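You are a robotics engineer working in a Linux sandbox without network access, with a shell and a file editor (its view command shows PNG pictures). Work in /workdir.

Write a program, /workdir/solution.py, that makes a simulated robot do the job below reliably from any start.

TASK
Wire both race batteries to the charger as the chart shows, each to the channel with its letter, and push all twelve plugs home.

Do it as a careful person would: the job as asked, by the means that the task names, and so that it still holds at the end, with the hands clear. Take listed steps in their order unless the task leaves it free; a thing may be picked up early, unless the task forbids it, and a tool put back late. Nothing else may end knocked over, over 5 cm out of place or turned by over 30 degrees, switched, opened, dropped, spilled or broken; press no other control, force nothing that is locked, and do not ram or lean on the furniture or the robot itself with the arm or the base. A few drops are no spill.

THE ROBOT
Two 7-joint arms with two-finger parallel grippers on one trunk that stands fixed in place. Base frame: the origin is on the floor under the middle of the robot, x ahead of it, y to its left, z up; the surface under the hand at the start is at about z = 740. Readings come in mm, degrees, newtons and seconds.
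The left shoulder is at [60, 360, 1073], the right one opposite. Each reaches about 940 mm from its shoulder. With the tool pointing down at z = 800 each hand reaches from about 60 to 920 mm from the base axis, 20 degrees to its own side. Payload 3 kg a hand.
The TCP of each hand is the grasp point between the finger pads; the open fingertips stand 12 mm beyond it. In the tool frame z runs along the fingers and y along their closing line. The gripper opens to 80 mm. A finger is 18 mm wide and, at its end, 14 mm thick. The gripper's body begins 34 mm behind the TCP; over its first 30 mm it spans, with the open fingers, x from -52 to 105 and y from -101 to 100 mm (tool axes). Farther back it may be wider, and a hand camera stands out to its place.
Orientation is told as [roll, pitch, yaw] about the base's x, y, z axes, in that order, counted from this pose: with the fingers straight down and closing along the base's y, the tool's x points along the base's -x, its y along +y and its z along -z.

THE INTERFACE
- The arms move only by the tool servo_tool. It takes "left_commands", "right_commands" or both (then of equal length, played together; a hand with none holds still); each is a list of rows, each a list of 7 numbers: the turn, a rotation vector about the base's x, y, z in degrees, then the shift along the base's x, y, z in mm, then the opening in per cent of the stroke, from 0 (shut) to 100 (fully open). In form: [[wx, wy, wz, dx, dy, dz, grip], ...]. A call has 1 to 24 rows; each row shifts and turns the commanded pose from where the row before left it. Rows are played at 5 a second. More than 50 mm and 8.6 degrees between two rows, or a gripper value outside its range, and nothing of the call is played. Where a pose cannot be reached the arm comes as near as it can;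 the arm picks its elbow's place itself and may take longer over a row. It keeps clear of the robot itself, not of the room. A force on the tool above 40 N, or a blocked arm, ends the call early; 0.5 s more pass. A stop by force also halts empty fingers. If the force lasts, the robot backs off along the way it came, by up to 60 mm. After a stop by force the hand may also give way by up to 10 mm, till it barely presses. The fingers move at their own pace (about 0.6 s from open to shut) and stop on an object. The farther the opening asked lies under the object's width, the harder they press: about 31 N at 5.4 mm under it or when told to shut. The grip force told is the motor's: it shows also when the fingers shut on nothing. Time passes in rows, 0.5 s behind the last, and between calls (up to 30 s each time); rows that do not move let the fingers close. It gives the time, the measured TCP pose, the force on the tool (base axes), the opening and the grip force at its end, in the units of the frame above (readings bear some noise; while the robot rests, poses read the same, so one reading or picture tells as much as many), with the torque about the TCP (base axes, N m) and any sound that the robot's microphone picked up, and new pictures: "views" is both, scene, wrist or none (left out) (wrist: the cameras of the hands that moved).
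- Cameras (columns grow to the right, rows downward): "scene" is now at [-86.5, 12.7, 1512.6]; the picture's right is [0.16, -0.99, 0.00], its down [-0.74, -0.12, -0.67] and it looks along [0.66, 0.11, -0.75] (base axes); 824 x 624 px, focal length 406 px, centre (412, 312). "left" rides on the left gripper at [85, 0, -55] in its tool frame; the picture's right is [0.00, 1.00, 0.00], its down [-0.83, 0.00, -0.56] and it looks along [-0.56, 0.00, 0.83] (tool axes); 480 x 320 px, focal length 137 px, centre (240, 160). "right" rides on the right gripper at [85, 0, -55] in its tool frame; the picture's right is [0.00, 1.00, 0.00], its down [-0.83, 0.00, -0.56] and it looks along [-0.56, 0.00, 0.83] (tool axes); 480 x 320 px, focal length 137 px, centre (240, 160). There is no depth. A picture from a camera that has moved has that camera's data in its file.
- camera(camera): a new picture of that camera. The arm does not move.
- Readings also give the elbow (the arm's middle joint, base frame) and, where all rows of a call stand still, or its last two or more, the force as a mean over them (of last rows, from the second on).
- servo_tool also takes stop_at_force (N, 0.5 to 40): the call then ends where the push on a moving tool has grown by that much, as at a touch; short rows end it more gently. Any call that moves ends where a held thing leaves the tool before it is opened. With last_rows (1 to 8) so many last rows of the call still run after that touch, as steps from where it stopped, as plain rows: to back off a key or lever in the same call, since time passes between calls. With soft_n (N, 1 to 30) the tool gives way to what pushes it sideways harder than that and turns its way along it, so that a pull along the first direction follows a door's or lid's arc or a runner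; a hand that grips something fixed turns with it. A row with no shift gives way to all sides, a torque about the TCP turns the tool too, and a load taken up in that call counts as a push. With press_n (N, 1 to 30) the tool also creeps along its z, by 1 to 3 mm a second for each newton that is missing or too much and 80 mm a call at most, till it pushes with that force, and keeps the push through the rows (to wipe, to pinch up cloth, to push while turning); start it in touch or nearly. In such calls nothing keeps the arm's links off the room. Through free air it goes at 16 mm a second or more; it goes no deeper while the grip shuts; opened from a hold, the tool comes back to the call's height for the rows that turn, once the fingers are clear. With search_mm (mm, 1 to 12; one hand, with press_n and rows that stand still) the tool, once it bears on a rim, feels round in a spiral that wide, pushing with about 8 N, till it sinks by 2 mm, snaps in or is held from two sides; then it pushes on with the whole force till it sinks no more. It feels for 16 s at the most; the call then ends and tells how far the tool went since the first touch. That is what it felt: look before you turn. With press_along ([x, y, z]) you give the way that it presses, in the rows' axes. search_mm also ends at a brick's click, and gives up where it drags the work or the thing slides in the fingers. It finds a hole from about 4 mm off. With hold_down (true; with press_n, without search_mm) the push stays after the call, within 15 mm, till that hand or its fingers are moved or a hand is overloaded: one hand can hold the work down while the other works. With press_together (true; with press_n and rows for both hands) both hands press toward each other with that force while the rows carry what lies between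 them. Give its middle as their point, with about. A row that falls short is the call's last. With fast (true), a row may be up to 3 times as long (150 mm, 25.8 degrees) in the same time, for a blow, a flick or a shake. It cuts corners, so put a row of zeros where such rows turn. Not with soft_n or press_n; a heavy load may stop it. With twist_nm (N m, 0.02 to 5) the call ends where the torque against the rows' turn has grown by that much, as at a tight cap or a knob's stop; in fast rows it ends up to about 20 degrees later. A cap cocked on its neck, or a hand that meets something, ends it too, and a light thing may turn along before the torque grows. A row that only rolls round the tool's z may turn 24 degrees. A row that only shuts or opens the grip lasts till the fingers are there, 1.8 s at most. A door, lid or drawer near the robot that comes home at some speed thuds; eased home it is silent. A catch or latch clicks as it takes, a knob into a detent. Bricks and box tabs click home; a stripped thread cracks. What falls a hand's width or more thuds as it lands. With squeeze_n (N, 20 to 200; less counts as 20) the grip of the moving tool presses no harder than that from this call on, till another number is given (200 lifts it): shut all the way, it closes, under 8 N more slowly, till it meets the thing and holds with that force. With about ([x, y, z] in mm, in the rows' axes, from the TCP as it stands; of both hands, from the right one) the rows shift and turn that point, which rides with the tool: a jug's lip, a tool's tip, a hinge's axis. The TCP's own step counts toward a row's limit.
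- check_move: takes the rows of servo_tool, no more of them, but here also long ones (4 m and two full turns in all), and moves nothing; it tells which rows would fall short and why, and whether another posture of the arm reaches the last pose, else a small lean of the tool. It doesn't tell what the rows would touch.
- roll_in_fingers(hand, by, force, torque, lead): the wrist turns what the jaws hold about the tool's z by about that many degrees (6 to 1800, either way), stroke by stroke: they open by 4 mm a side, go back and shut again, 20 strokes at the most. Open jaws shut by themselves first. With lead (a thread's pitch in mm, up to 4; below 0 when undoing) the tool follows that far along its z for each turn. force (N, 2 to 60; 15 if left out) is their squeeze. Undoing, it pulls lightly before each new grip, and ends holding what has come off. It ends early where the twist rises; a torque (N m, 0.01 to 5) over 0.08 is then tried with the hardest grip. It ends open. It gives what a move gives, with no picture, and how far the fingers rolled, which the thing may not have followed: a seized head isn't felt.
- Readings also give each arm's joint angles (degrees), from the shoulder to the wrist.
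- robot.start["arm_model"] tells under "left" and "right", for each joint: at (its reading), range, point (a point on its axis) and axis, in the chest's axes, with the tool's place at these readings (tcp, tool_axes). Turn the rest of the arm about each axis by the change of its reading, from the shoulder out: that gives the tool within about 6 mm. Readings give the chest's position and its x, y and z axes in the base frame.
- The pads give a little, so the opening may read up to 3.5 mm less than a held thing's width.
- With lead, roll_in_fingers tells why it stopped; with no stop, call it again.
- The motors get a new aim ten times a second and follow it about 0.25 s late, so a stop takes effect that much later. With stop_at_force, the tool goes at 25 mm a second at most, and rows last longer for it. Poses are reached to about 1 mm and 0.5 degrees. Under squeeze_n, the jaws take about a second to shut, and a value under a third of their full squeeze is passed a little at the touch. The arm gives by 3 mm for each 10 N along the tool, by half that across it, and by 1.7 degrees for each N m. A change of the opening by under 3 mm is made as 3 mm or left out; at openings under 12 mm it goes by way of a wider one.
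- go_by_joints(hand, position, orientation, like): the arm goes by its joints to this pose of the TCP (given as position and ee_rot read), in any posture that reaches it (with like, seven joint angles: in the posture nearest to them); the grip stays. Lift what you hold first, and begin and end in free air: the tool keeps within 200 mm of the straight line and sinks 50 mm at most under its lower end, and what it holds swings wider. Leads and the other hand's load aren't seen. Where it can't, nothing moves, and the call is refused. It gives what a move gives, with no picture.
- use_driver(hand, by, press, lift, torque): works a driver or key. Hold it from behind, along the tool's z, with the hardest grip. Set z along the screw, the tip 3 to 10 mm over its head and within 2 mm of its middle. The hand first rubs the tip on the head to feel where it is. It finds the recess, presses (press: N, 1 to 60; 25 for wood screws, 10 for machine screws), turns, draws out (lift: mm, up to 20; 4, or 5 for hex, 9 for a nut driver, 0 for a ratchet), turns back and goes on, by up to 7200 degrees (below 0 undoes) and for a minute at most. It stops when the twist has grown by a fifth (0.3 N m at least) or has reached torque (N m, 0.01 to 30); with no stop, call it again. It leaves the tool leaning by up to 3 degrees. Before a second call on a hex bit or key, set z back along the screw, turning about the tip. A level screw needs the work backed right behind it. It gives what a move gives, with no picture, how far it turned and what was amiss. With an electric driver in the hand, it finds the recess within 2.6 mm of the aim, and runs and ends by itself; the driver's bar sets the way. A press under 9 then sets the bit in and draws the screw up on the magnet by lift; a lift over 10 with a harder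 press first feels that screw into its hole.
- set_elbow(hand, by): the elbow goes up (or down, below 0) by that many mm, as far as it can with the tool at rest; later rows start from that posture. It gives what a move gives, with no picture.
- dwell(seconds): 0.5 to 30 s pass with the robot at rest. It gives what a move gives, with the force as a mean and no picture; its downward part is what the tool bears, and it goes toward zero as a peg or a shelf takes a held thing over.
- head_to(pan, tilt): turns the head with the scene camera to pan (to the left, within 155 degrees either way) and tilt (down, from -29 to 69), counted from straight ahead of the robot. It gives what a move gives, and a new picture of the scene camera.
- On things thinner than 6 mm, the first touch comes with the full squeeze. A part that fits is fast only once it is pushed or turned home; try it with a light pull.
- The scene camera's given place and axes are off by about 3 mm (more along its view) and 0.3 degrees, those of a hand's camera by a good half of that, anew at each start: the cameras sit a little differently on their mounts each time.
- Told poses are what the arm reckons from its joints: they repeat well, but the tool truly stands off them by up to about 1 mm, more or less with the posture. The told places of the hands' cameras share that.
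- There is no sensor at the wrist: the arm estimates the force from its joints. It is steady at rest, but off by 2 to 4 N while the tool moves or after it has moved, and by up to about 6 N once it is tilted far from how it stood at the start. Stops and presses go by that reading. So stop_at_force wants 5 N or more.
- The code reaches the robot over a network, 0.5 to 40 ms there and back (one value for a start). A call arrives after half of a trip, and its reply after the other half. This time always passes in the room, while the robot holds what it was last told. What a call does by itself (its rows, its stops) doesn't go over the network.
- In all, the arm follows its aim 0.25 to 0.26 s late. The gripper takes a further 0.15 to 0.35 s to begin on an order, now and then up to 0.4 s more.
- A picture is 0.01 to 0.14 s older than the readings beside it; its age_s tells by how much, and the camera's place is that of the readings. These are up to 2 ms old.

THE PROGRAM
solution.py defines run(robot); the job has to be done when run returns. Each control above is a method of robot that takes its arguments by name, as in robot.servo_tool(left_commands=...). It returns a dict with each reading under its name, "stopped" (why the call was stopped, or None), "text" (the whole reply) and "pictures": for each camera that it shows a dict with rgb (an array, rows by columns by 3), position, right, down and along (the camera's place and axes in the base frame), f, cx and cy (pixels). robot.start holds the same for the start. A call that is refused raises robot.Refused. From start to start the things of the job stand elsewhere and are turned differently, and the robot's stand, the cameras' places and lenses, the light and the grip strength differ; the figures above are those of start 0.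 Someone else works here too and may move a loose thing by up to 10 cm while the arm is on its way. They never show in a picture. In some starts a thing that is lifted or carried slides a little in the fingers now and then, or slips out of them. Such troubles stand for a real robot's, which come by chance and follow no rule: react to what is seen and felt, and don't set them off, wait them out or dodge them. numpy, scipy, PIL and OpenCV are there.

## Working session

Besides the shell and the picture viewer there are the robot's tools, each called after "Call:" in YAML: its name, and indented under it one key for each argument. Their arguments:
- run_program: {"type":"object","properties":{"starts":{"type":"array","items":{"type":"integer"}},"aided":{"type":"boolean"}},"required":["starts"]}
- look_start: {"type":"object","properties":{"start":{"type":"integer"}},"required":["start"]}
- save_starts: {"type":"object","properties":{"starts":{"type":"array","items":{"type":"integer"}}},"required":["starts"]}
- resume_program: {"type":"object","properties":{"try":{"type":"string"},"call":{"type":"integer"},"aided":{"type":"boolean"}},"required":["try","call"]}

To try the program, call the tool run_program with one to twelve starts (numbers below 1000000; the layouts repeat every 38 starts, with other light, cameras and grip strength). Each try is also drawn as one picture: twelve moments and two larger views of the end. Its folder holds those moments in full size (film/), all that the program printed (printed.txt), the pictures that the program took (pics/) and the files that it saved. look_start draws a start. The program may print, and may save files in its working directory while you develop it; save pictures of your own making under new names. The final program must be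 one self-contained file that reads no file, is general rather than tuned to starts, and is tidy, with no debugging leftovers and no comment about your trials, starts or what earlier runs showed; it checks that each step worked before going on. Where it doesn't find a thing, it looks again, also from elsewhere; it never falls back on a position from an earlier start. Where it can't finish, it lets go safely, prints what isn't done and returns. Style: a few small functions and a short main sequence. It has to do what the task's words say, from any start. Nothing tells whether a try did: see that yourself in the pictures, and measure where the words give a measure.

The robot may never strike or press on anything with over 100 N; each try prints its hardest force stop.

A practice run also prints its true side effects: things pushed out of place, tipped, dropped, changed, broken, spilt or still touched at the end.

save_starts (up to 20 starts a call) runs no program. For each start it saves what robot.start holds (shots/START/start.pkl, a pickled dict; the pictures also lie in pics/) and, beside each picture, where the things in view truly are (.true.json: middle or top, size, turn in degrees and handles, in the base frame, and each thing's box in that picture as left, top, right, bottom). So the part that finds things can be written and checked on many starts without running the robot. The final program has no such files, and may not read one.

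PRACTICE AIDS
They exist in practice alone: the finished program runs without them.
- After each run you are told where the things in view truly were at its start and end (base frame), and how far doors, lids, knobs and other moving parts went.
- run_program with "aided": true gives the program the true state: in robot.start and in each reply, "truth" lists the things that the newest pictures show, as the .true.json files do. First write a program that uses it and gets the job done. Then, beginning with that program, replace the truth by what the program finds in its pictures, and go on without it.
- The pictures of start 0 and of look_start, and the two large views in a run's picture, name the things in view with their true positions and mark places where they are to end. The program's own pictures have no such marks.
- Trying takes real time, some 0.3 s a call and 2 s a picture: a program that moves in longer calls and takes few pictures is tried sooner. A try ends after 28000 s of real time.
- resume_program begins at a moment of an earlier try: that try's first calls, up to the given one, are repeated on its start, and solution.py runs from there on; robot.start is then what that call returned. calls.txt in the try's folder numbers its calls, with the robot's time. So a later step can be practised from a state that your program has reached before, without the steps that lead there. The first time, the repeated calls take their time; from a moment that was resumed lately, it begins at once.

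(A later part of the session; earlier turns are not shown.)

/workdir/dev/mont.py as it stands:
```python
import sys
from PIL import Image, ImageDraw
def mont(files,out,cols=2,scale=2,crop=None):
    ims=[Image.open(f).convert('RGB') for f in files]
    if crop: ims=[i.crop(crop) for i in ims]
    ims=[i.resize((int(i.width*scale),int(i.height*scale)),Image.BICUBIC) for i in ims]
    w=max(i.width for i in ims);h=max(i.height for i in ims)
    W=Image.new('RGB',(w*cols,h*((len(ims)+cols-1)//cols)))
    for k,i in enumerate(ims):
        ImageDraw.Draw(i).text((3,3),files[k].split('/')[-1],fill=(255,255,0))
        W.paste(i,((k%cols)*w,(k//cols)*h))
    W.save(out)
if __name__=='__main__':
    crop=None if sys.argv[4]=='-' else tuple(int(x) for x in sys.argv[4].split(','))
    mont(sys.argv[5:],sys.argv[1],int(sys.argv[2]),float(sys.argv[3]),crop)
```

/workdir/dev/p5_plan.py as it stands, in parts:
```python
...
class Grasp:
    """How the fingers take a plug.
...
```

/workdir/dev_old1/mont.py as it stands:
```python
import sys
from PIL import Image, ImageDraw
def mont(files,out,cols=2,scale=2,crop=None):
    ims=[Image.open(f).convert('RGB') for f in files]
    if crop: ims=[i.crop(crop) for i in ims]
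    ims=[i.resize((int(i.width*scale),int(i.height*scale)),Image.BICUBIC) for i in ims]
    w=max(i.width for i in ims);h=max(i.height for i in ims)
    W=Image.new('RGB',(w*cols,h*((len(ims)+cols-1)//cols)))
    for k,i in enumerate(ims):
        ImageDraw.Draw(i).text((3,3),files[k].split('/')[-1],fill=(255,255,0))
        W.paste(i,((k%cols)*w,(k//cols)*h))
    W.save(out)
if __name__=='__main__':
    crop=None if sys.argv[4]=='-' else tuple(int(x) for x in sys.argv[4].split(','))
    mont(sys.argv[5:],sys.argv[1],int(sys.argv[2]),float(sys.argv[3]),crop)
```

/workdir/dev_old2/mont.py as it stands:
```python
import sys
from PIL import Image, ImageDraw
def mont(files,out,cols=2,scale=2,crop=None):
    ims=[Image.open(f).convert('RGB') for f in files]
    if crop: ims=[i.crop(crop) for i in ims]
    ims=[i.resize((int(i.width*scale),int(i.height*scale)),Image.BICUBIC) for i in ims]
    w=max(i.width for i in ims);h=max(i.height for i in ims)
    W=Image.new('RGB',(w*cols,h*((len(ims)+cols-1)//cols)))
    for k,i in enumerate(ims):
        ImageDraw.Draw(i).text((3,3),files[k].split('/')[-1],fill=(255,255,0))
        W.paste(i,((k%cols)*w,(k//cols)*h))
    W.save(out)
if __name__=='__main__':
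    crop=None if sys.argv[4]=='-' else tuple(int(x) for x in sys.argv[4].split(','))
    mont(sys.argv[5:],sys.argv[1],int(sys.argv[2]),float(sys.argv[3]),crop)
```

Call:
run_program:
  starts: [1,2,3,4,5,6]
  aided: true

```text
start 1: the program ran to its end; ended at 552 s after 327 calls; force stops 0; side effects: none; picture: runs/018_start1/film.png
truly, at the start (base frame, mm): red lead middle [588.0, 271.0, 752.0]; red plug middle [569.0, 177.0, 754.0], turned -179.0 degrees; red plug middle [611.0, 178.0, 754.0], turned -179.0 degrees; white lead middle [686.0, 272.0, 752.0]; white plug middle [667.0, 181.0, 754.0], turned -179.0 degrees; white plug middle [709.0, 182.0, 754.0], turned -179.0 degrees; black lead middle [784.0, 274.0, 752.0]; black plug middle [765.0, 180.0, 754.0], turned -179.0 degrees; black plug middle [807.0, 180.0, 754.0], turned -179.0 degrees; black lead middle [597.0, -345.0, 752.0]; black plug middle [574.0, -252.0, 754.0], turned 1.0 degrees; black plug middle [616.0, -251.0, 754.0], turned 1.0 degrees; red lead middle [695.0, -344.0, 752.0]; red plug middle [672.0, -251.0, 754.0], turned 1.0 degrees; red plug middle [714.0, -250.0, 754.0], turned 1.0 degrees; white lead middle [792.0, -343.0, 752.0]
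truly, at the end (base frame, mm): red lead middle [606.0, 115.0, 776.0]; red plug middle [708.0, 55.0, 781.0], turned -89.0 degrees; red plug middle [665.0, 198.0, 758.0], turned 11.0 degrees; white lead middle [610.0, 72.0, 773.0]; white plug middle [705.0, -8.0, 781.0], turned -94.0 degrees; white plug middle [679.0, 136.0, 755.0], turned -93.0 degrees; black lead middle [617.0, -10.0, 790.0]; black plug middle [707.0, 23.0, 781.0], turned -89.0 degrees; black plug middle [622.0, 18.0, 785.0], turned 47.0 degrees; black lead middle [594.0, -345.0, 752.0]; black plug middle [574.0, -252.0, 754.0], turned -1.0 degrees; black plug middle [616.0, -251.0, 754.0], turned -2.0 degrees; red lead middle [692.0, -343.0, 752.0]; red plug middle [672.0, -250.0, 754.0], turned -1.0 degrees; red plug middle [714.0, -249.0, 754.0], turned -2.0 degrees; white lead middle [788.0, -339.0, 752.0]
e(-0 -0 -0)
   gripped 465.6 11.2 [-0.1 -0.   0. ]
  see#42 474.2 
   held: truth-want [ 0.  0. -3.] tilt 2 yaw 45.0
   entered 475.8 depth -6.7 [ 2.   1.9 20.7]
  ! left 487.4 heard None row 3 (left hand): it sank and bears again, or is held from two sides; the [598.3  63.5 798.3] [ 3.6 -0.8  2.2]
   searched 487.4 depth 9.3 [ 5.9 -1.7  4.7]
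   pushed 495.1 False [ 5.8 -1.2  2.1] [-2.1  3.3 27.1] 11.2
  see#43 495.1 
   held: truth-want [ 4. -4.  1.] tilt 31 yaw 46.0
   entered 502.5 depth 7.5 [0.6 0.5 6.5]
   searched 519.4 depth 9.9 [-1.8 -3.3  4.1]
   pushed 524.3 False [-1.5 -2.1  2.1] [ 1.4  2.2 29.5] 11.2
  see#44 524.3 
   held: truth-want [ 5. -6.  3.] tilt 42 yaw 45.0
red plug of A: the plug did not click home
follow 549.1 5 [0.2 0.1 0. ] -0.1
  see#45 549.1 
home: 3 missing: [('A', 'A', 'red'), ('A', 'A', 'black'), ('A', 'A', 'white'), ('B', 'B', 'red'), ('B', 'B', 'black'), ('B', 'B', 'white'), ('charger', 'B', 'red'), ('charger', 'B', 'black'), ('charger', 'B', 'white')]

start 2: the program ran to its end; ended at 436 s after 280 calls; force stops 0; side effects: none; picture: runs/018_start2/film.png
truly, at the start (base frame, mm): red lead middle [589.0, 257.0, 752.0]; red plug middle [568.0, 163.0, 754.0], turned 180.0 degrees; red plug middle [610.0, 163.0, 754.0], turned 180.0 degrees; white lead middle [687.0, 257.0, 752.0]; white plug middle [666.0, 166.0, 754.0], turned 180.0 degrees; white plug middle [708.0, 166.0, 754.0], turned 180.0 degrees; black lead middle [785.0, 256.0, 752.0]; black plug middle [764.0, 163.0, 754.0], turned 180.0 degrees; black plug middle [806.0, 163.0, 754.0], turned 180.0 degrees; black lead middle [588.0, -360.0, 752.0]; black plug middle [567.0, -266.0, 754.0], turned 0.0 degrees; black plug middle [609.0, -266.0, 754.0], turned 0.0 degrees; red lead middle [686.0, -360.0, 752.0]; red plug middle [665.0, -266.0, 754.0], turned 0.0 degrees; red plug middle [707.0, -266.0, 754.0], turned 0.0 degrees; white lead middle [784.0, -360.0, 752.0]
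truly, at the end (base frame, mm): red lead middle [595.0, 255.0, 752.0]; red plug middle [570.0, 162.0, 754.0], turned 178.0 degrees; red plug middle [619.0, 161.0, 756.0], turned -179.0 degrees; white lead middle [687.0, 256.0, 752.0]; white plug middle [669.0, 164.0, 754.0], turned -179.0 degrees; white plug middle [710.0, 165.0, 754.0], turned -178.0 degrees; black lead middle [784.0, 255.0, 752.0]; black plug middle [759.0, 163.0, 754.0], turned 175.0 degrees; black plug middle [781.0, 163.0, 756.0], turned 164.0 degrees; black lead middle [595.0, -140.0, 790.0]; black plug middle [707.0, -111.0, 781.0], turned -89.0 degrees; black plug middle [600.0, -184.0, 784.0], turned 134.0 degrees; red lead middle [604.0, -62.0, 813.0]; red plug middle [707.0, -79.0, 781.0], turned -90.0 degrees; red plug middle [600.0, -121.0, 784.0], turned 178.0 degrees; white lead middle [727.0, -224.0, 762.0]
35.8 11.5
  see#34 343.0 b 0.78 (-7 -199 6) h-1 p-0 e(-11 3 1)
black plug of B: the fingers do not hold the plug squarely (gap 4.0 mm)
follow 359.6 4 [-0.1  0.2  0. ] -0.1
  see#35 359.6 
  see#36 364.1 
  see#37 370.4 
  see#38 376.5 
  see#39 382.7 b 0.55 (11 -197 5) h-16 p0 e(1 0 1)
plan ('B', 'B', 'black') Grasp(lean=45, flip=True, roll=0.0, skew=0.0) 45 Grasp(lean=15, flip=True, roll=8, skew=0) (array([  10., -200.]), 0)
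  see#40 392.5 b 0.49 (11 -197 5) h-16 p-1 e(0 0 1)
   first grip 397.1 10.8
  see#41 403.7 b 1.01 (7 -202 6) h-12 p0 e(-2 -0 -0)
   gripped 406.0 11.2 [-0.2  0.  -0.2]
  see#42 415.1 
   held: truth-want [ 0.  0. -3.] tilt 3 yaw 134.0
   entered 418.2 depth 5.1 [ 0.3 -0.1  8.9]
   pushed 421.8 True [ 0.1 -0.6  4.4] [1.8 0.3 8.2] 11.2
follow 433.0 4 [-0.2 -0.2  0. ] -0.1
  see#43 433.0 
home: 5 missing: [('A', 'A', 'red'), ('A', 'A', 'black'), ('A', 'A', 'white'), ('B', 'B', 'white'), ('charger', 'A', 'red'), ('charger', 'A', 'black'), ('charger', 'A', 'white')]

start 3: the program ran to its end; ended at 447 s after 270 calls; force stops 1, the hardest at 40 N; side effects: none; picture: runs/018_start3/film.png
truly, at the start (base frame, mm): red lead middle [614.0, 287.0, 752.0]; red plug middle [593.0, 193.0, 754.0], turned -180.0 degrees; red plug middle [635.0, 193.0, 754.0], turned -180.0 degrees; white lead middle [712.0, 287.0, 752.0]; white plug middle [691.0, 196.0, 754.0], turned -180.0 degrees; white plug middle [733.0, 196.0, 754.0], turned -180.0 degrees; black lead middle [810.0, 287.0, 752.0]; black plug middle [789.0, 193.0, 754.0], turned -180.0 degrees; black plug middle [831.0, 193.0, 754.0], turned -180.0 degrees; black lead middle [615.0, -330.0, 752.0]; black plug middle [594.0, -236.0, 754.0], turned 0.0 degrees; black plug middle [636.0, -236.0, 754.0], turned 0.0 degrees; red lead middle [713.0, -330.0, 752.0]; red plug middle [692.0, -236.0, 754.0], turned 0.0 degrees; red plug middle [734.0, -236.0, 754.0], turned 0.0 degrees; white lead middle [811.0, -329.0, 752.0]
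truly, at the end (base frame, mm): red lead middle [638.0, 25.0, 800.0]; red plug middle [730.0, 70.0, 781.0], turned -90.0 degrees; red plug middle [623.0, 74.0, 784.0], turned 0.0 degrees; white lead middle [697.0, 84.0, 767.0]; white plug middle [727.0, 6.0, 781.0], turned -92.0 degrees; white plug middle [674.0, 136.0, 760.0], turned 138.0 degrees; black lead middle [702.0, 122.0, 758.0]; black plug middle [729.0, 38.0, 781.0], turned -90.0 degrees; black lead middle [624.0, -326.0, 752.0]; black plug middle [595.0, -235.0, 754.0], turned 4.0 degrees; black plug middle [644.0, -230.0, 754.0], turned 0.0 degrees; red lead middle [713.0, -329.0, 752.0]; red plug middle [695.0, -236.0, 754.0], turned -3.0 degrees; red plug middle [734.0, -236.0, 754.0], turned 0.0 degrees; white lead middle [770.0, -242.0, 764.0]; white plug middle [831.0, -299.0, 754.0], turned -128.0 degrees
76.1 True [-2.7 -0.1  0.4] [-7.   2.5 -0.1] 11.3
follow 390.4 6 [0.5 0.2 0. ] -0.1
  see#29 390.4 
  see#30 395.0 r 0.94 (-32 191 6) h19 p0 e(-0 0 -1) | b 0.79 (117 191 5) h12 p0 e(0 1 1) | w 1.02 (-37 157 6) h69 p0 e(-1 -1 -5) | w 0.79 (-38 157 5) h-110 p-2 e(-2 -1 -5)
plan ('A', 'A', 'red') Grasp(lean=45, flip=True, roll=0.0, skew=0.0) -90 Grasp(lean=30, flip=True, roll=-8, skew=-30) (array([-19., 228.]), 15)
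  see#31 403.1 r 1.23 (-31 192 12) h19 p1 e(0 1 5)
   first grip 408.1 10.5
  see#32 414.7 r 1.08 (-18 231 6) h38 p0 e(-0 1 0)
   gripped 417.0 11.1 [ 0.2  0.  -0.9]
  see#33 424.3 
   held: truth-want [ 0. -1. -7.] tilt 1 yaw 0.0
   entered 427.4 depth 3.0 [ 0.2  0.1 11. ]
   pushed 431.1 True [0.5 0.3 6.3] [-0.5  0.4  5. ] 11.1
follow 443.1 6 [-0.   0.4  0. ] 0.1
  see#34 443.1 
home: 4 missing: [('A', 'A', 'black'), ('A', 'A', 'white'), ('B', 'B', 'red'), ('B', 'B', 'black'), ('B', 'B', 'white'), ('charger', 'B', 'red'), ('charger', 'B', 'black'), ('charger', 'B', 'white')]

start 4: the program ran to its end; ended at 422 s after 263 calls; force stops 0; side effects: none; picture: runs/018_start4/film.png
truly, at the start (base frame, mm): red lead middle [649.0, 338.0, 752.0]; red plug middle [630.0, 244.0, 754.0], turned -179.0 degrees; red plug middle [672.0, 245.0, 754.0], turned -179.0 degrees; white lead middle [747.0, 340.0, 752.0]; white plug middle [728.0, 249.0, 754.0], turned -179.0 degrees; white plug middle [770.0, 250.0, 754.0], turned -179.0 degrees; black lead middle [845.0, 342.0, 752.0]; black plug middle [826.0, 248.0, 754.0], turned -179.0 degrees; black plug middle [868.0, 249.0, 754.0], turned -179.0 degrees; black lead middle [661.0, -278.0, 752.0]; black plug middle [638.0, -185.0, 754.0], turned 1.0 degrees; black plug middle [680.0, -184.0, 754.0], turned 1.0 degrees; red lead middle [759.0, -276.0, 752.0]; red plug middle [736.0, -183.0, 754.0], turned 1.0 degrees; red plug middle [778.0, -182.0, 754.0], turned 1.0 degrees; white lead middle [857.0, -274.0, 752.0]
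truly, at the end (base frame, mm): red lead middle [649.0, 338.0, 752.0]; red plug middle [630.0, 244.0, 754.0], turned -179.0 degrees; red plug middle [672.0, 245.0, 754.0], turned -179.0 degrees; white lead middle [747.0, 340.0, 752.0]; white plug middle [728.0, 249.0, 754.0], turned -179.0 degrees; white plug middle [770.0, 250.0, 754.0], turned -179.0 degrees; black lead middle [845.0, 342.0, 752.0]; black plug middle [826.0, 248.0, 754.0], turned -179.0 degrees; black plug middle [868.0, 249.0, 754.0], turned -179.0 degrees; black lead middle [655.0, -55.0, 794.0]; black plug middle [771.0, -27.0, 781.0], turned -88.0 degrees; black plug middle [664.0, -102.0, 784.0], turned -177.0 degrees; red lead middle [661.0, 17.0, 800.0]; red plug middle [769.0, 5.0, 781.0], turned -89.0 degrees; red plug middle [663.0, -38.0, 784.0], turned -176.0 degrees; white lead middle [704.0, -130.0, 774.0]
#29 369.7 b 0.99 (-37 -200 5) h-23 p0 e(-0 1 -1) | w 0.63 (56 -190 5) h-17 p-0 e(38 -407 -0)
plan ('B', 'B', 'black') Grasp(lean=45, flip=True, roll=0.0, skew=0.0) 91 Grasp(lean=15, flip=True, roll=0, skew=0) (array([ -19., -218.]), -14)
  see#30 376.2 b 1.02 (-37 -200 5) h-23 p7 e(-0 1 -1)
   first grip 381.3 11.5
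  see#31 387.8 b 1.26 (-19 -219 6) h-27 p0 e(-0 1 -1)
   gripped 390.1 11.5 [-0.  -0.   0.4]
  see#32 397.1 
   held: truth-want [ 1. -1. -4.] tilt 2 yaw -177.0
   entered 398.9 depth -3.3 [-0.4 -0.1 17.3]
  ! right 401.8 heard None row 3 (right hand): it sank and bears again, or is held from two sides; th [ 664.2 -112.2  802.1] [ 0.9  1.2 -0.2]
   searched 401.8 depth 4.5 [-0.5 -0.9  9.5]
   pushed 406.9 True [ 0.  -0.9  5.1] [-4.6 -1.4 12.2] 11.0
follow 418.9 5 [ 0. -0.  0.] -0.1
  see#33 418.9 
home: 5 missing: [('A', 'A', 'red'), ('A', 'A', 'black'), ('A', 'A', 'white'), ('B', 'B', 'white'), ('charger', 'A', 'red'), ('charger', 'A', 'black'), ('charger', 'A', 'white')]

start 5: the program ran to its end; ended at 481 s after 289 calls; force stops 1, the hardest at 40 N; side effects: none; picture: runs/018_start5/film.png
truly, at the start (base frame, mm): red lead middle [650.0, 284.0, 752.0]; red plug middle [629.0, 191.0, 754.0], turned -180.0 degrees; red plug middle [671.0, 191.0, 754.0], turned 180.0 degrees; white lead middle [748.0, 284.0, 752.0]; white plug middle [727.0, 194.0, 754.0], turned -180.0 degrees; white plug middle [769.0, 194.0, 754.0], turned 180.0 degrees; black lead middle [846.0, 284.0, 752.0]; black plug middle [825.0, 190.0, 754.0], turned -180.0 degrees; black plug middle [867.0, 190.0, 754.0], turned 180.0 degrees; black lead middle [651.0, -332.0, 752.0]; black plug middle [629.0, -238.0, 754.0], turned 0.0 degrees; black plug middle [671.0, -239.0, 754.0], turned 0.0 degrees; red lead middle [748.0, -332.0, 752.0]; red plug middle [727.0, -239.0, 754.0], turned 0.0 degrees; red plug middle [769.0, -239.0, 754.0], turned 0.0 degrees; white lead middle [846.0, -332.0, 752.0]
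truly, at the end (base frame, mm): red lead middle [675.0, 22.0, 803.0]; red plug middle [765.0, 67.0, 781.0], turned -90.0 degrees; red plug middle [658.0, 73.0, 784.0], turned 1.0 degrees; white lead middle [686.0, 78.0, 779.0]; white plug middle [762.0, 4.0, 781.0], turned -92.0 degrees; white plug middle [767.0, 163.0, 760.0], turned -56.0 degrees; black lead middle [670.0, 71.0, 776.0]; black plug middle [765.0, 35.0, 781.0], turned -90.0 degrees; black plug middle [749.0, 106.0, 758.0], turned -128.0 degrees; black lead middle [651.0, -332.0, 752.0]; black plug middle [629.0, -239.0, 754.0], turned 0.0 degrees; black plug middle [672.0, -238.0, 754.0], turned -1.0 degrees; red lead middle [749.0, -332.0, 752.0]; red plug middle [728.0, -239.0, 754.0], turned 0.0 degrees; red plug middle [770.0, -239.0, 754.0], turned 0.0 degrees; white lead middle [846.0, -332.0, 752.0]
 -0)
   gripped 422.0 11.1 [ 0.  -0.   0.4]
  see#33 429.1 
   held: truth-want [-0.  1. -7.] tilt 1 yaw -3.0
   entered 430.7 depth -4.9 [ 0.1  0.1 18.9]
  ! left 440.0 heard None row 3 (left hand): it sank and bears again, or is held from two sides; the [659.5  82.7 804. ] [-1.7 -1.   0.2]
   searched 440.0 depth 3.1 [ 2.8  0.1 10.9]
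   pushed 445.8 False [ 3.2  0.1 10.4] [-8.1  3.1 26.5] 11.1
  see#34 445.8 
   held: truth-want [-1.  1. -6.] tilt 4 yaw 0.0
   entered 450.3 depth -4.9 [-0.3 -0.2 18.9]
  ! left 460.3 heard None row 3 (left hand): it sank and bears again, or is held from two sides; the [659.   83.2 802.7] [ 0.4 -1.4  1.1]
   searched 460.3 depth 4.4 [2.3 0.6 9.6]
   pushed 466.1 True [2.2 0.1 4.4] [-4.1 -1.2 16.6] 11.1
follow 477.8 5 [ 1.3 -0.3  0. ] -0.1
  see#35 477.8 
home: 4 missing: [('A', 'A', 'black'), ('A', 'A', 'white'), ('B', 'B', 'red'), ('B', 'B', 'black'), ('B', 'B', 'white'), ('charger', 'B', 'red'), ('charger', 'B', 'black'), ('charger', 'B', 'white')]

start 6: the program ran to its end; ended at 493 s after 290 calls; force stops 0; side effects: none; picture: runs/018_start6/film.png
truly, at the start (base frame, mm): red lead middle [590.0, 355.0, 752.0]; red plug middle [571.0, 261.0, 754.0], turned -179.0 degrees; red plug middle [613.0, 262.0, 754.0], turned -179.0 degrees; white lead middle [688.0, 357.0, 752.0]; white plug middle [669.0, 266.0, 754.0], turned -179.0 degrees; white plug middle [711.0, 267.0, 754.0], turned -179.0 degrees; black lead middle [786.0, 359.0, 752.0]; black plug middle [767.0, 265.0, 754.0], turned -179.0 degrees; black plug middle [809.0, 265.0, 754.0], turned -179.0 degrees; black lead middle [601.0, -261.0, 752.0]; black plug middle [578.0, -168.0, 754.0], turned 1.0 degrees; black plug middle [620.0, -167.0, 754.0], turned 1.0 degrees; red lead middle [699.0, -259.0, 752.0]; red plug middle [676.0, -166.0, 754.0], turned 1.0 degrees; red plug middle [718.0, -165.0, 754.0], turned 1.0 degrees; white lead middle [797.0, -257.0, 752.0]
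truly, at the end (base frame, mm): red lead middle [590.0, 355.0, 752.0]; red plug middle [571.0, 261.0, 754.0], turned -179.0 degrees; red plug middle [613.0, 262.0, 754.0], turned -179.0 degrees; white lead middle [688.0, 357.0, 752.0]; white plug middle [669.0, 266.0, 754.0], turned -179.0 degrees; white plug middle [711.0, 267.0, 754.0], turned -179.0 degrees; black lead middle [786.0, 359.0, 752.0]; black plug middle [767.0, 265.0, 754.0], turned -179.0 degrees; black plug middle [809.0, 265.0, 754.0], turned -179.0 degrees; black lead middle [605.0, -76.0, 761.0]; black plug middle [710.0, -10.0, 781.0], turned -89.0 degrees; black plug middle [656.0, -187.0, 756.0], turned -127.0 degrees; red lead middle [658.0, -55.0, 770.0]; red plug middle [709.0, 22.0, 781.0], turned -89.0 degrees; red plug middle [737.0, -109.0, 755.0], turned 34.0 degrees; white lead middle [804.0, -257.0, 752.0]
[ -38., -235.]), -29)
  see#31 408.4 b 1.08 (-36 -223 5) h-22 p1 e(-1 0 -1)
   first grip 413.0 11.1
  see#32 420.5 b 1.34 (-40 -235 6) h-30 p1 e(-2 1 0)
   gripped 422.6 11.1 [-0.3 -0.   0.1]
  see#33 431.3 
   held: truth-want [ 1.  0. -1.] tilt 1 yaw 136.0
   entered 435.2 depth 12.9 [-0.2  0.   1.1]
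   pushed 439.6 False [-0.1  0.  -8. ] [ 0.1 -0.9  1.2] 11.1
  see#34 439.6 
   held: truth-want [ 0.  1. -2.] tilt 1 yaw 136.0
   entered 446.8 depth 13.9 [ 0.3 -0.2  0.1]
   searched 464.5 depth 26.7 [ -3.    5.1 -12.7]
   pushed 464.5 False [ -3.    5.1 -12.7] [-1.6  0.3  7.3] 11.1
  see#35 464.5 
   held: truth-want [-2. -1. -0.] tilt 17 yaw 138.0
black plug of B: the plug did not click home
follow 489.4 5 [0.6 0.7 0. ] 0.1
  see#36 489.4 
home: 2 missing: [('A', 'A', 'red'), ('A', 'A', 'black'), ('A', 'A', 'white'), ('B', 'B', 'red'), ('B', 'B', 'black'), ('B', 'B', 'white'), ('charger', 'A', 'red'), ('charger', 'A', 'black'), ('charger', 'A', 'white'), ('charger', 'B', 'white')]
```

```bash
cd /workdir; cat > dev/log.sh <<'E'
#!/bin/bash
# compact log of a run
sed -e 's/np.float64//g; s/Grasp(lean=/G(/g; s/, flip=/,/g; s/, roll=/,/g; s/, skew=/,/g; s/,0.0,0.0)/)/g; s/array(//g; s/  */ /g; s/heard None //; s/row [0-9]* (\(left\|right\) hand): //; s/it sank and bears again.*; th[e]* /sank /' runs/$1/printed.txt | grep -v '^ *$' | grep -v '^ see#[0-9]* [0-9.]* *$' | uniq | cut -c1-${2:-170}
E
dev/log.sh 018_start1 200
```

```text
options {'sides': 'A', 'tries': 2}
survey 22.4 [15, 6, 13] [ 0.5 0.7 -0.5 -0. 0.1 0.1] {'A': ([597.8, 27.2, 774.2], (0.9)), 'B': ([600.1, -136.9, 774.2], (0.5)), 'charger': ([715.5, -35.1, 781.2], (0.7))}
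 see#1 33.8 r 0.87 (-113 216 5) h-90 p0 e(-0 1 1) | r 0.92 (-71 216 5) h-90 p0 e(-0 1 1) | b 0.76 (125 215 5) h-89 p0 e(-0 1 1) | b 0.76 (83 215 5) h-89 p0 e(-0 0 1) | w 1.00 (-16 218 5) h-89 p0 e(-1 
plan ('charger', 'A', 'white') G(0,False) 1 None None
 see#2 39.5 w 0.90 (-16 219 6) h-89 p2 e(-0 2 1)
 gripped 43.9 11.2 [ 0.6 -0. 0.6]
 held: truth-want [ 1. -0. 0.] tilt 90 yaw -90.0
 hold 54.2 [-0.8 2.5 9.1]
 entered 56.7 depth 0.2 [-7.7 -0.4 -0.2]
 ! left 72.1 sank [698.9 -9.9 788.8] [ 0.9 0.3 -1.9]
 searched 72.1 depth 5.8 [-2.1 -2.7 0.5]
 pushed 75.7 True [ 1.4 -2.9 0.5] [-15.3 5.6 4.2] 11.2
follow 89.2 8 [ 2.5 -1.1 0. ] -0.2
 see#5 93.7 r 0.90 (-73 215 6) h-87 p0 e(-0 1 1) | r 0.84 (-115 216 5) h-87 p0 e(-0 0 1) | b 0.73 (123 217 5) h-88 p0 e(0 1 1) | b 0.76 (80 217 5) h-87 p-0 e(-0 1 1) | w 0.93 (8 198 6) h11 p0 e(0 1 -0
plan ('A', 'A', 'white') G(45,True) -89 G(15,True,-8,0) ([ 20., 200.]), 0)
 see#6 100.1 w 0.91 (7 198 6) h11 p3 e(-0 1 0)
 first grip 105.0 10.8
 see#7 112.0 w 0.29 (16 202 5) h8 p-1 e(3 2 -0)
white plug of A: the plug is not between the fingers
follow 126.5 8 [ 0.1 -0.4 0. ] 0.0
 see#9 131.0 r 0.92 (-73 215 5) h-87 p-0 e(-0 1 1) | r 0.84 (-115 216 5) h-86 p-0 e(0 1 1) | b 0.77 (123 217 5) h-88 p-0 e(-0 2 1) | b 0.82 (80 217 6) h-88 p0 e(-0 1 1) | w 0.93 (14 201 6) h10 p-0 e(-
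plan ('A', 'A', 'white') G(45,True) -89 G(15,True,-8,0) ([ 20., 200.]), 0)
 see#10 138.1 w 0.89 (13 201 6) h10 p5 e(-1 1 0)
 first grip 143.1 10.8
 see#11 149.5 w 0.01 (18 202 5) h8 p-1 e(4 2 -0)
white plug of A: the plug is not between the fingers
follow 163.8 8 [0.1 0. 0. ] 0.0
 see#13 171.6 r 0.92 (-74 215 5) h-87 p-0 e(-0 1 1) | r 0.86 (-115 216 5) h-86 p-0 e(0 1 1) | b 0.80 (123 217 5) h-89 p-0 e(0 2 1) | b 0.80 (80 217 5) h-87 p0 e(-0 1 1) | w 0.95 (14 200 5) h11 p0 e(-1
plan ('charger', 'A', 'black') G(0,False) 0 None None
 see#14 177.1 b 0.86 (81 217 5) h-88 p-0 e(-0 1 -0)
 gripped 182.0 11.2 [ 0.4 -0. -0. ]
 held: truth-want [ 1. 0. -0.] tilt 90 yaw -90.0
 hold 192.7 [-3.8 -1.8 15.9]
 entered 196.3 depth 7.9 [-6.1 -0.3 -0.4]
 pushed 199.2 True [-1.7 -0.6 -0.3] [-6.9 3.3 0.3] 11.2
follow 213.1 8 [-0. -0.1 0. ] 0.0
 see#17 217.6 r 0.91 (-74 215 5) h-88 p-0 e(-0 1 1) | r 0.85 (-115 215 5) h-86 p-0 e(0 0 -0) | b 0.75 (109 205 5) h8 p0 e(0 0 0) | w 0.86 (16 187 5) h6 p0 e(-0 0 1)
plan ('A', 'A', 'black') G(45,True) -44 G(15,True,-8,0) ([111., 222.]), -15)
 see#18 224.5 b 0.94 (109 205 6) h8 p2 e(-0 0 1)
 first grip 229.4 10.8
 see#19 236.2 b 0.75 (105 224 6) h-13 p-0 e(-10 -1 -0)
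 gripped 238.7 10.8 [-0.2 -0. 0.2]
 held: truth-want [ 0. 1. -10.] tilt 1 yaw 43.0
 entered 250.4 depth -1.5 [ 0.3 -0.3 15.5]
 searched 267.3 depth 1.5 [ 2.3 -1.1 12.5]
 pushed 267.3 False [ 2.3 -1.1 12.5] [-7. 3.5 5.4] 10.8
 held: truth-want [-1. 1. -7.] tilt 4 yaw 44.0
 entered 272.3 depth 0.8 [ 0.4 -0.6 13.2]
 searched 289.4 depth 3.9 [ 2.6 -1.4 10.1]
 pushed 292.9 False [ 2.8 -1.8 9.8] [-13.4 7.1 29.6] 11.2
 held: truth-want [-1. 1. -5.] tilt 5 yaw 46.0
 ! left 297.8 the held thing left the tool; the commanded pose is now [636.2 44.4 836.6] [ 0.7 -1.7 0.3]
black plug of A: the left hand was stopped on its way
follow 305.8 2 [-1.9 -1.8 0. ] 1.1
 see#24 310.3 r 0.93 (-68 217 5) h-87 p0 e(0 1 1) | r 0.88 (-109 218 5) h-86 p-0 e(0 1 1) | w 0.94 (-2 194 5) h9 p0 e(-0 1 -0)
 see#25 317.4 r 0.91 (-68 217 5) h-86 p0 e(0 2 1) | r 0.99 (-109 219 5) h-86 p0 e(0 2 1) | w 0.77 (-1 195 5) h10 p0 e(0 2 -0)
 see#26 323.9 r 0.59 (-68 217 5) h-88 p0 e(-0 1 1) | w 0.69 (-2 193 5) h10 p-0 e(-1 -1 -0)
 see#27 330.3 r 1.04 (-109 218 6) h-86 p0 e(0 0 1) | r 1.08 (-68 215 6) h-87 p-0 e(0 -0 1) | w 0.99 (-2 194 6) h9 p-0 e(-1 1 -0)
 see#28 336.5 r 0.56 (-68 218 5) h-87 p0 e(-0 3 1) | r 0.47 (-110 219 5) h-87 p0 e(0 2 1) | w 0.59 (-2 195 5) h10 p0 e(-1 2 -0)
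 see#29 341.1 r 0.87 (-68 216 5) h-87 p-0 e(-0 1 1) | r 0.96 (-109 218 6) h-86 p0 e(0 1 1) | w 0.72 (-1 194 5) h10 p0 e(-0 1 -0)
black plug of A: no loose black plug is to be seen
follow 349.4 4 [ 1.6 -0.1 0. ] -0.5
 see#31 357.2 r 0.93 (-70 216 6) h-87 p-0 e(-0 1 1) | r 0.87 (-112 217 5) h-86 p-0 e(0 1 1) | w 0.91 (-4 194 5) h9 p0 e(-1 0 -0)
plan ('charger', 'A', 'red') G(0,False) 1 None None
 see#32 363.2 r 0.96 (-112 217 5) h-86 p-1 e(0 1 1)
 gripped 367.6 11.2 [ 0.8 0. -0.7]
 held: truth-want [1. 0. 0.] tilt 90 yaw -89.0
 hold 377.9 [-5.6 -3.5 18.9]
 entered 381.4 depth 8.6 [-5.4 -0.7 -0.1]
 pushed 384.9 True [ 0.3 -0.8 -0.2] [-7.8 -1.3 0.3] 11.2
follow 398.8 3 [1.5 0.9 0. ] -0.5
 see#35 403.2 r 1.07 (-42 198 6) h27 p0 e(-2 -1 -0) | w 0.95 (-6 195 6) h12 p-0 e(-1 0 -0)
plan ('A', 'A', 'red') G(45,True) -89 G(15,True,0,0) ([-49., 222.]), -14)
 see#36 409.3 r 1.17 (-41 199 9) h27 p5 e(-1 -0 3)
 first grip 414.2 11.5
 see#37 424.0 r 0.90 (-35 230 6) h20 p0 e(-1 1 -1)
red plug of A: the fingers do not hold the plug squarely (gap 0.9 mm)
follow 441.5 3 [0.3 0.2 0. ] -0.1
 see#39 445.9 r 1.13 (-20 223 5) h24 p-0 e(-1 0 -0) | w 0.82 (-3 158 5) h-18 p0 e(-1 0 -0)
plan ('A', 'A', 'red') G(45,True) -44 G(15,True,0,0) ([-19., 228.]), 16)
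 see#40 452.6 r 1.10 (-20 223 6) h24 p6 e(-1 1 -0)
 first grip 457.1 11.2
 see#41 463.5 r 1.25 (-17 228 6) h29 p0 e(-0 -0 -0)
 gripped 465.6 11.2 [-0.1 -0. 0. ]
 held: truth-want [ 0. 0. -3.] tilt 2 yaw 45.0
 entered 475.8 depth -6.7 [ 2. 1.9 20.7]
 ! left 487.4 sank [598.3 63.5 798.3] [ 3.6 -0.8 2.2]
 searched 487.4 depth 9.3 [ 5.9 -1.7 4.7]
 pushed 495.1 False [ 5.8 -1.2 2.1] [-2.1 3.3 27.1] 11.2
 held: truth-want [ 4. -4. 1.] tilt 31 yaw 46.0
 entered 502.5 depth 7.5 [0.6 0.5 6.5]
 searched 519.4 depth 9.9 [-1.8 -3.3 4.1]
 pushed 524.3 False [-1.5 -2.1 2.1] [ 1.4 2.2 29.5] 11.2
 held: truth-want [ 5. -6. 3.] tilt 42 yaw 45.0
red plug of A: the plug did not click home
follow 549.1 5 [0.2 0.1 0. ] -0.1
home: 3 missing: [('A', 'A', 'red'), ('A', 'A', 'black'), ('A', 'A', 'white'), ('B', 'B', 'red'), ('B', 'B', 'black'), ('B', 'B', 'white'), ('charger', 'B', 'red'), ('charger', 'B', 'black'), ('charge
```

```bash
cd /workdir; python3 dev/mont.py v/a.png 3 0.66 - runs/018_start1/see0{07,19,20,37,41,42}.jpg; ls -la v/a.png
```

```text
-rw-r--r-- 1 agent agent 1398856 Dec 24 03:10 v/a.png
```

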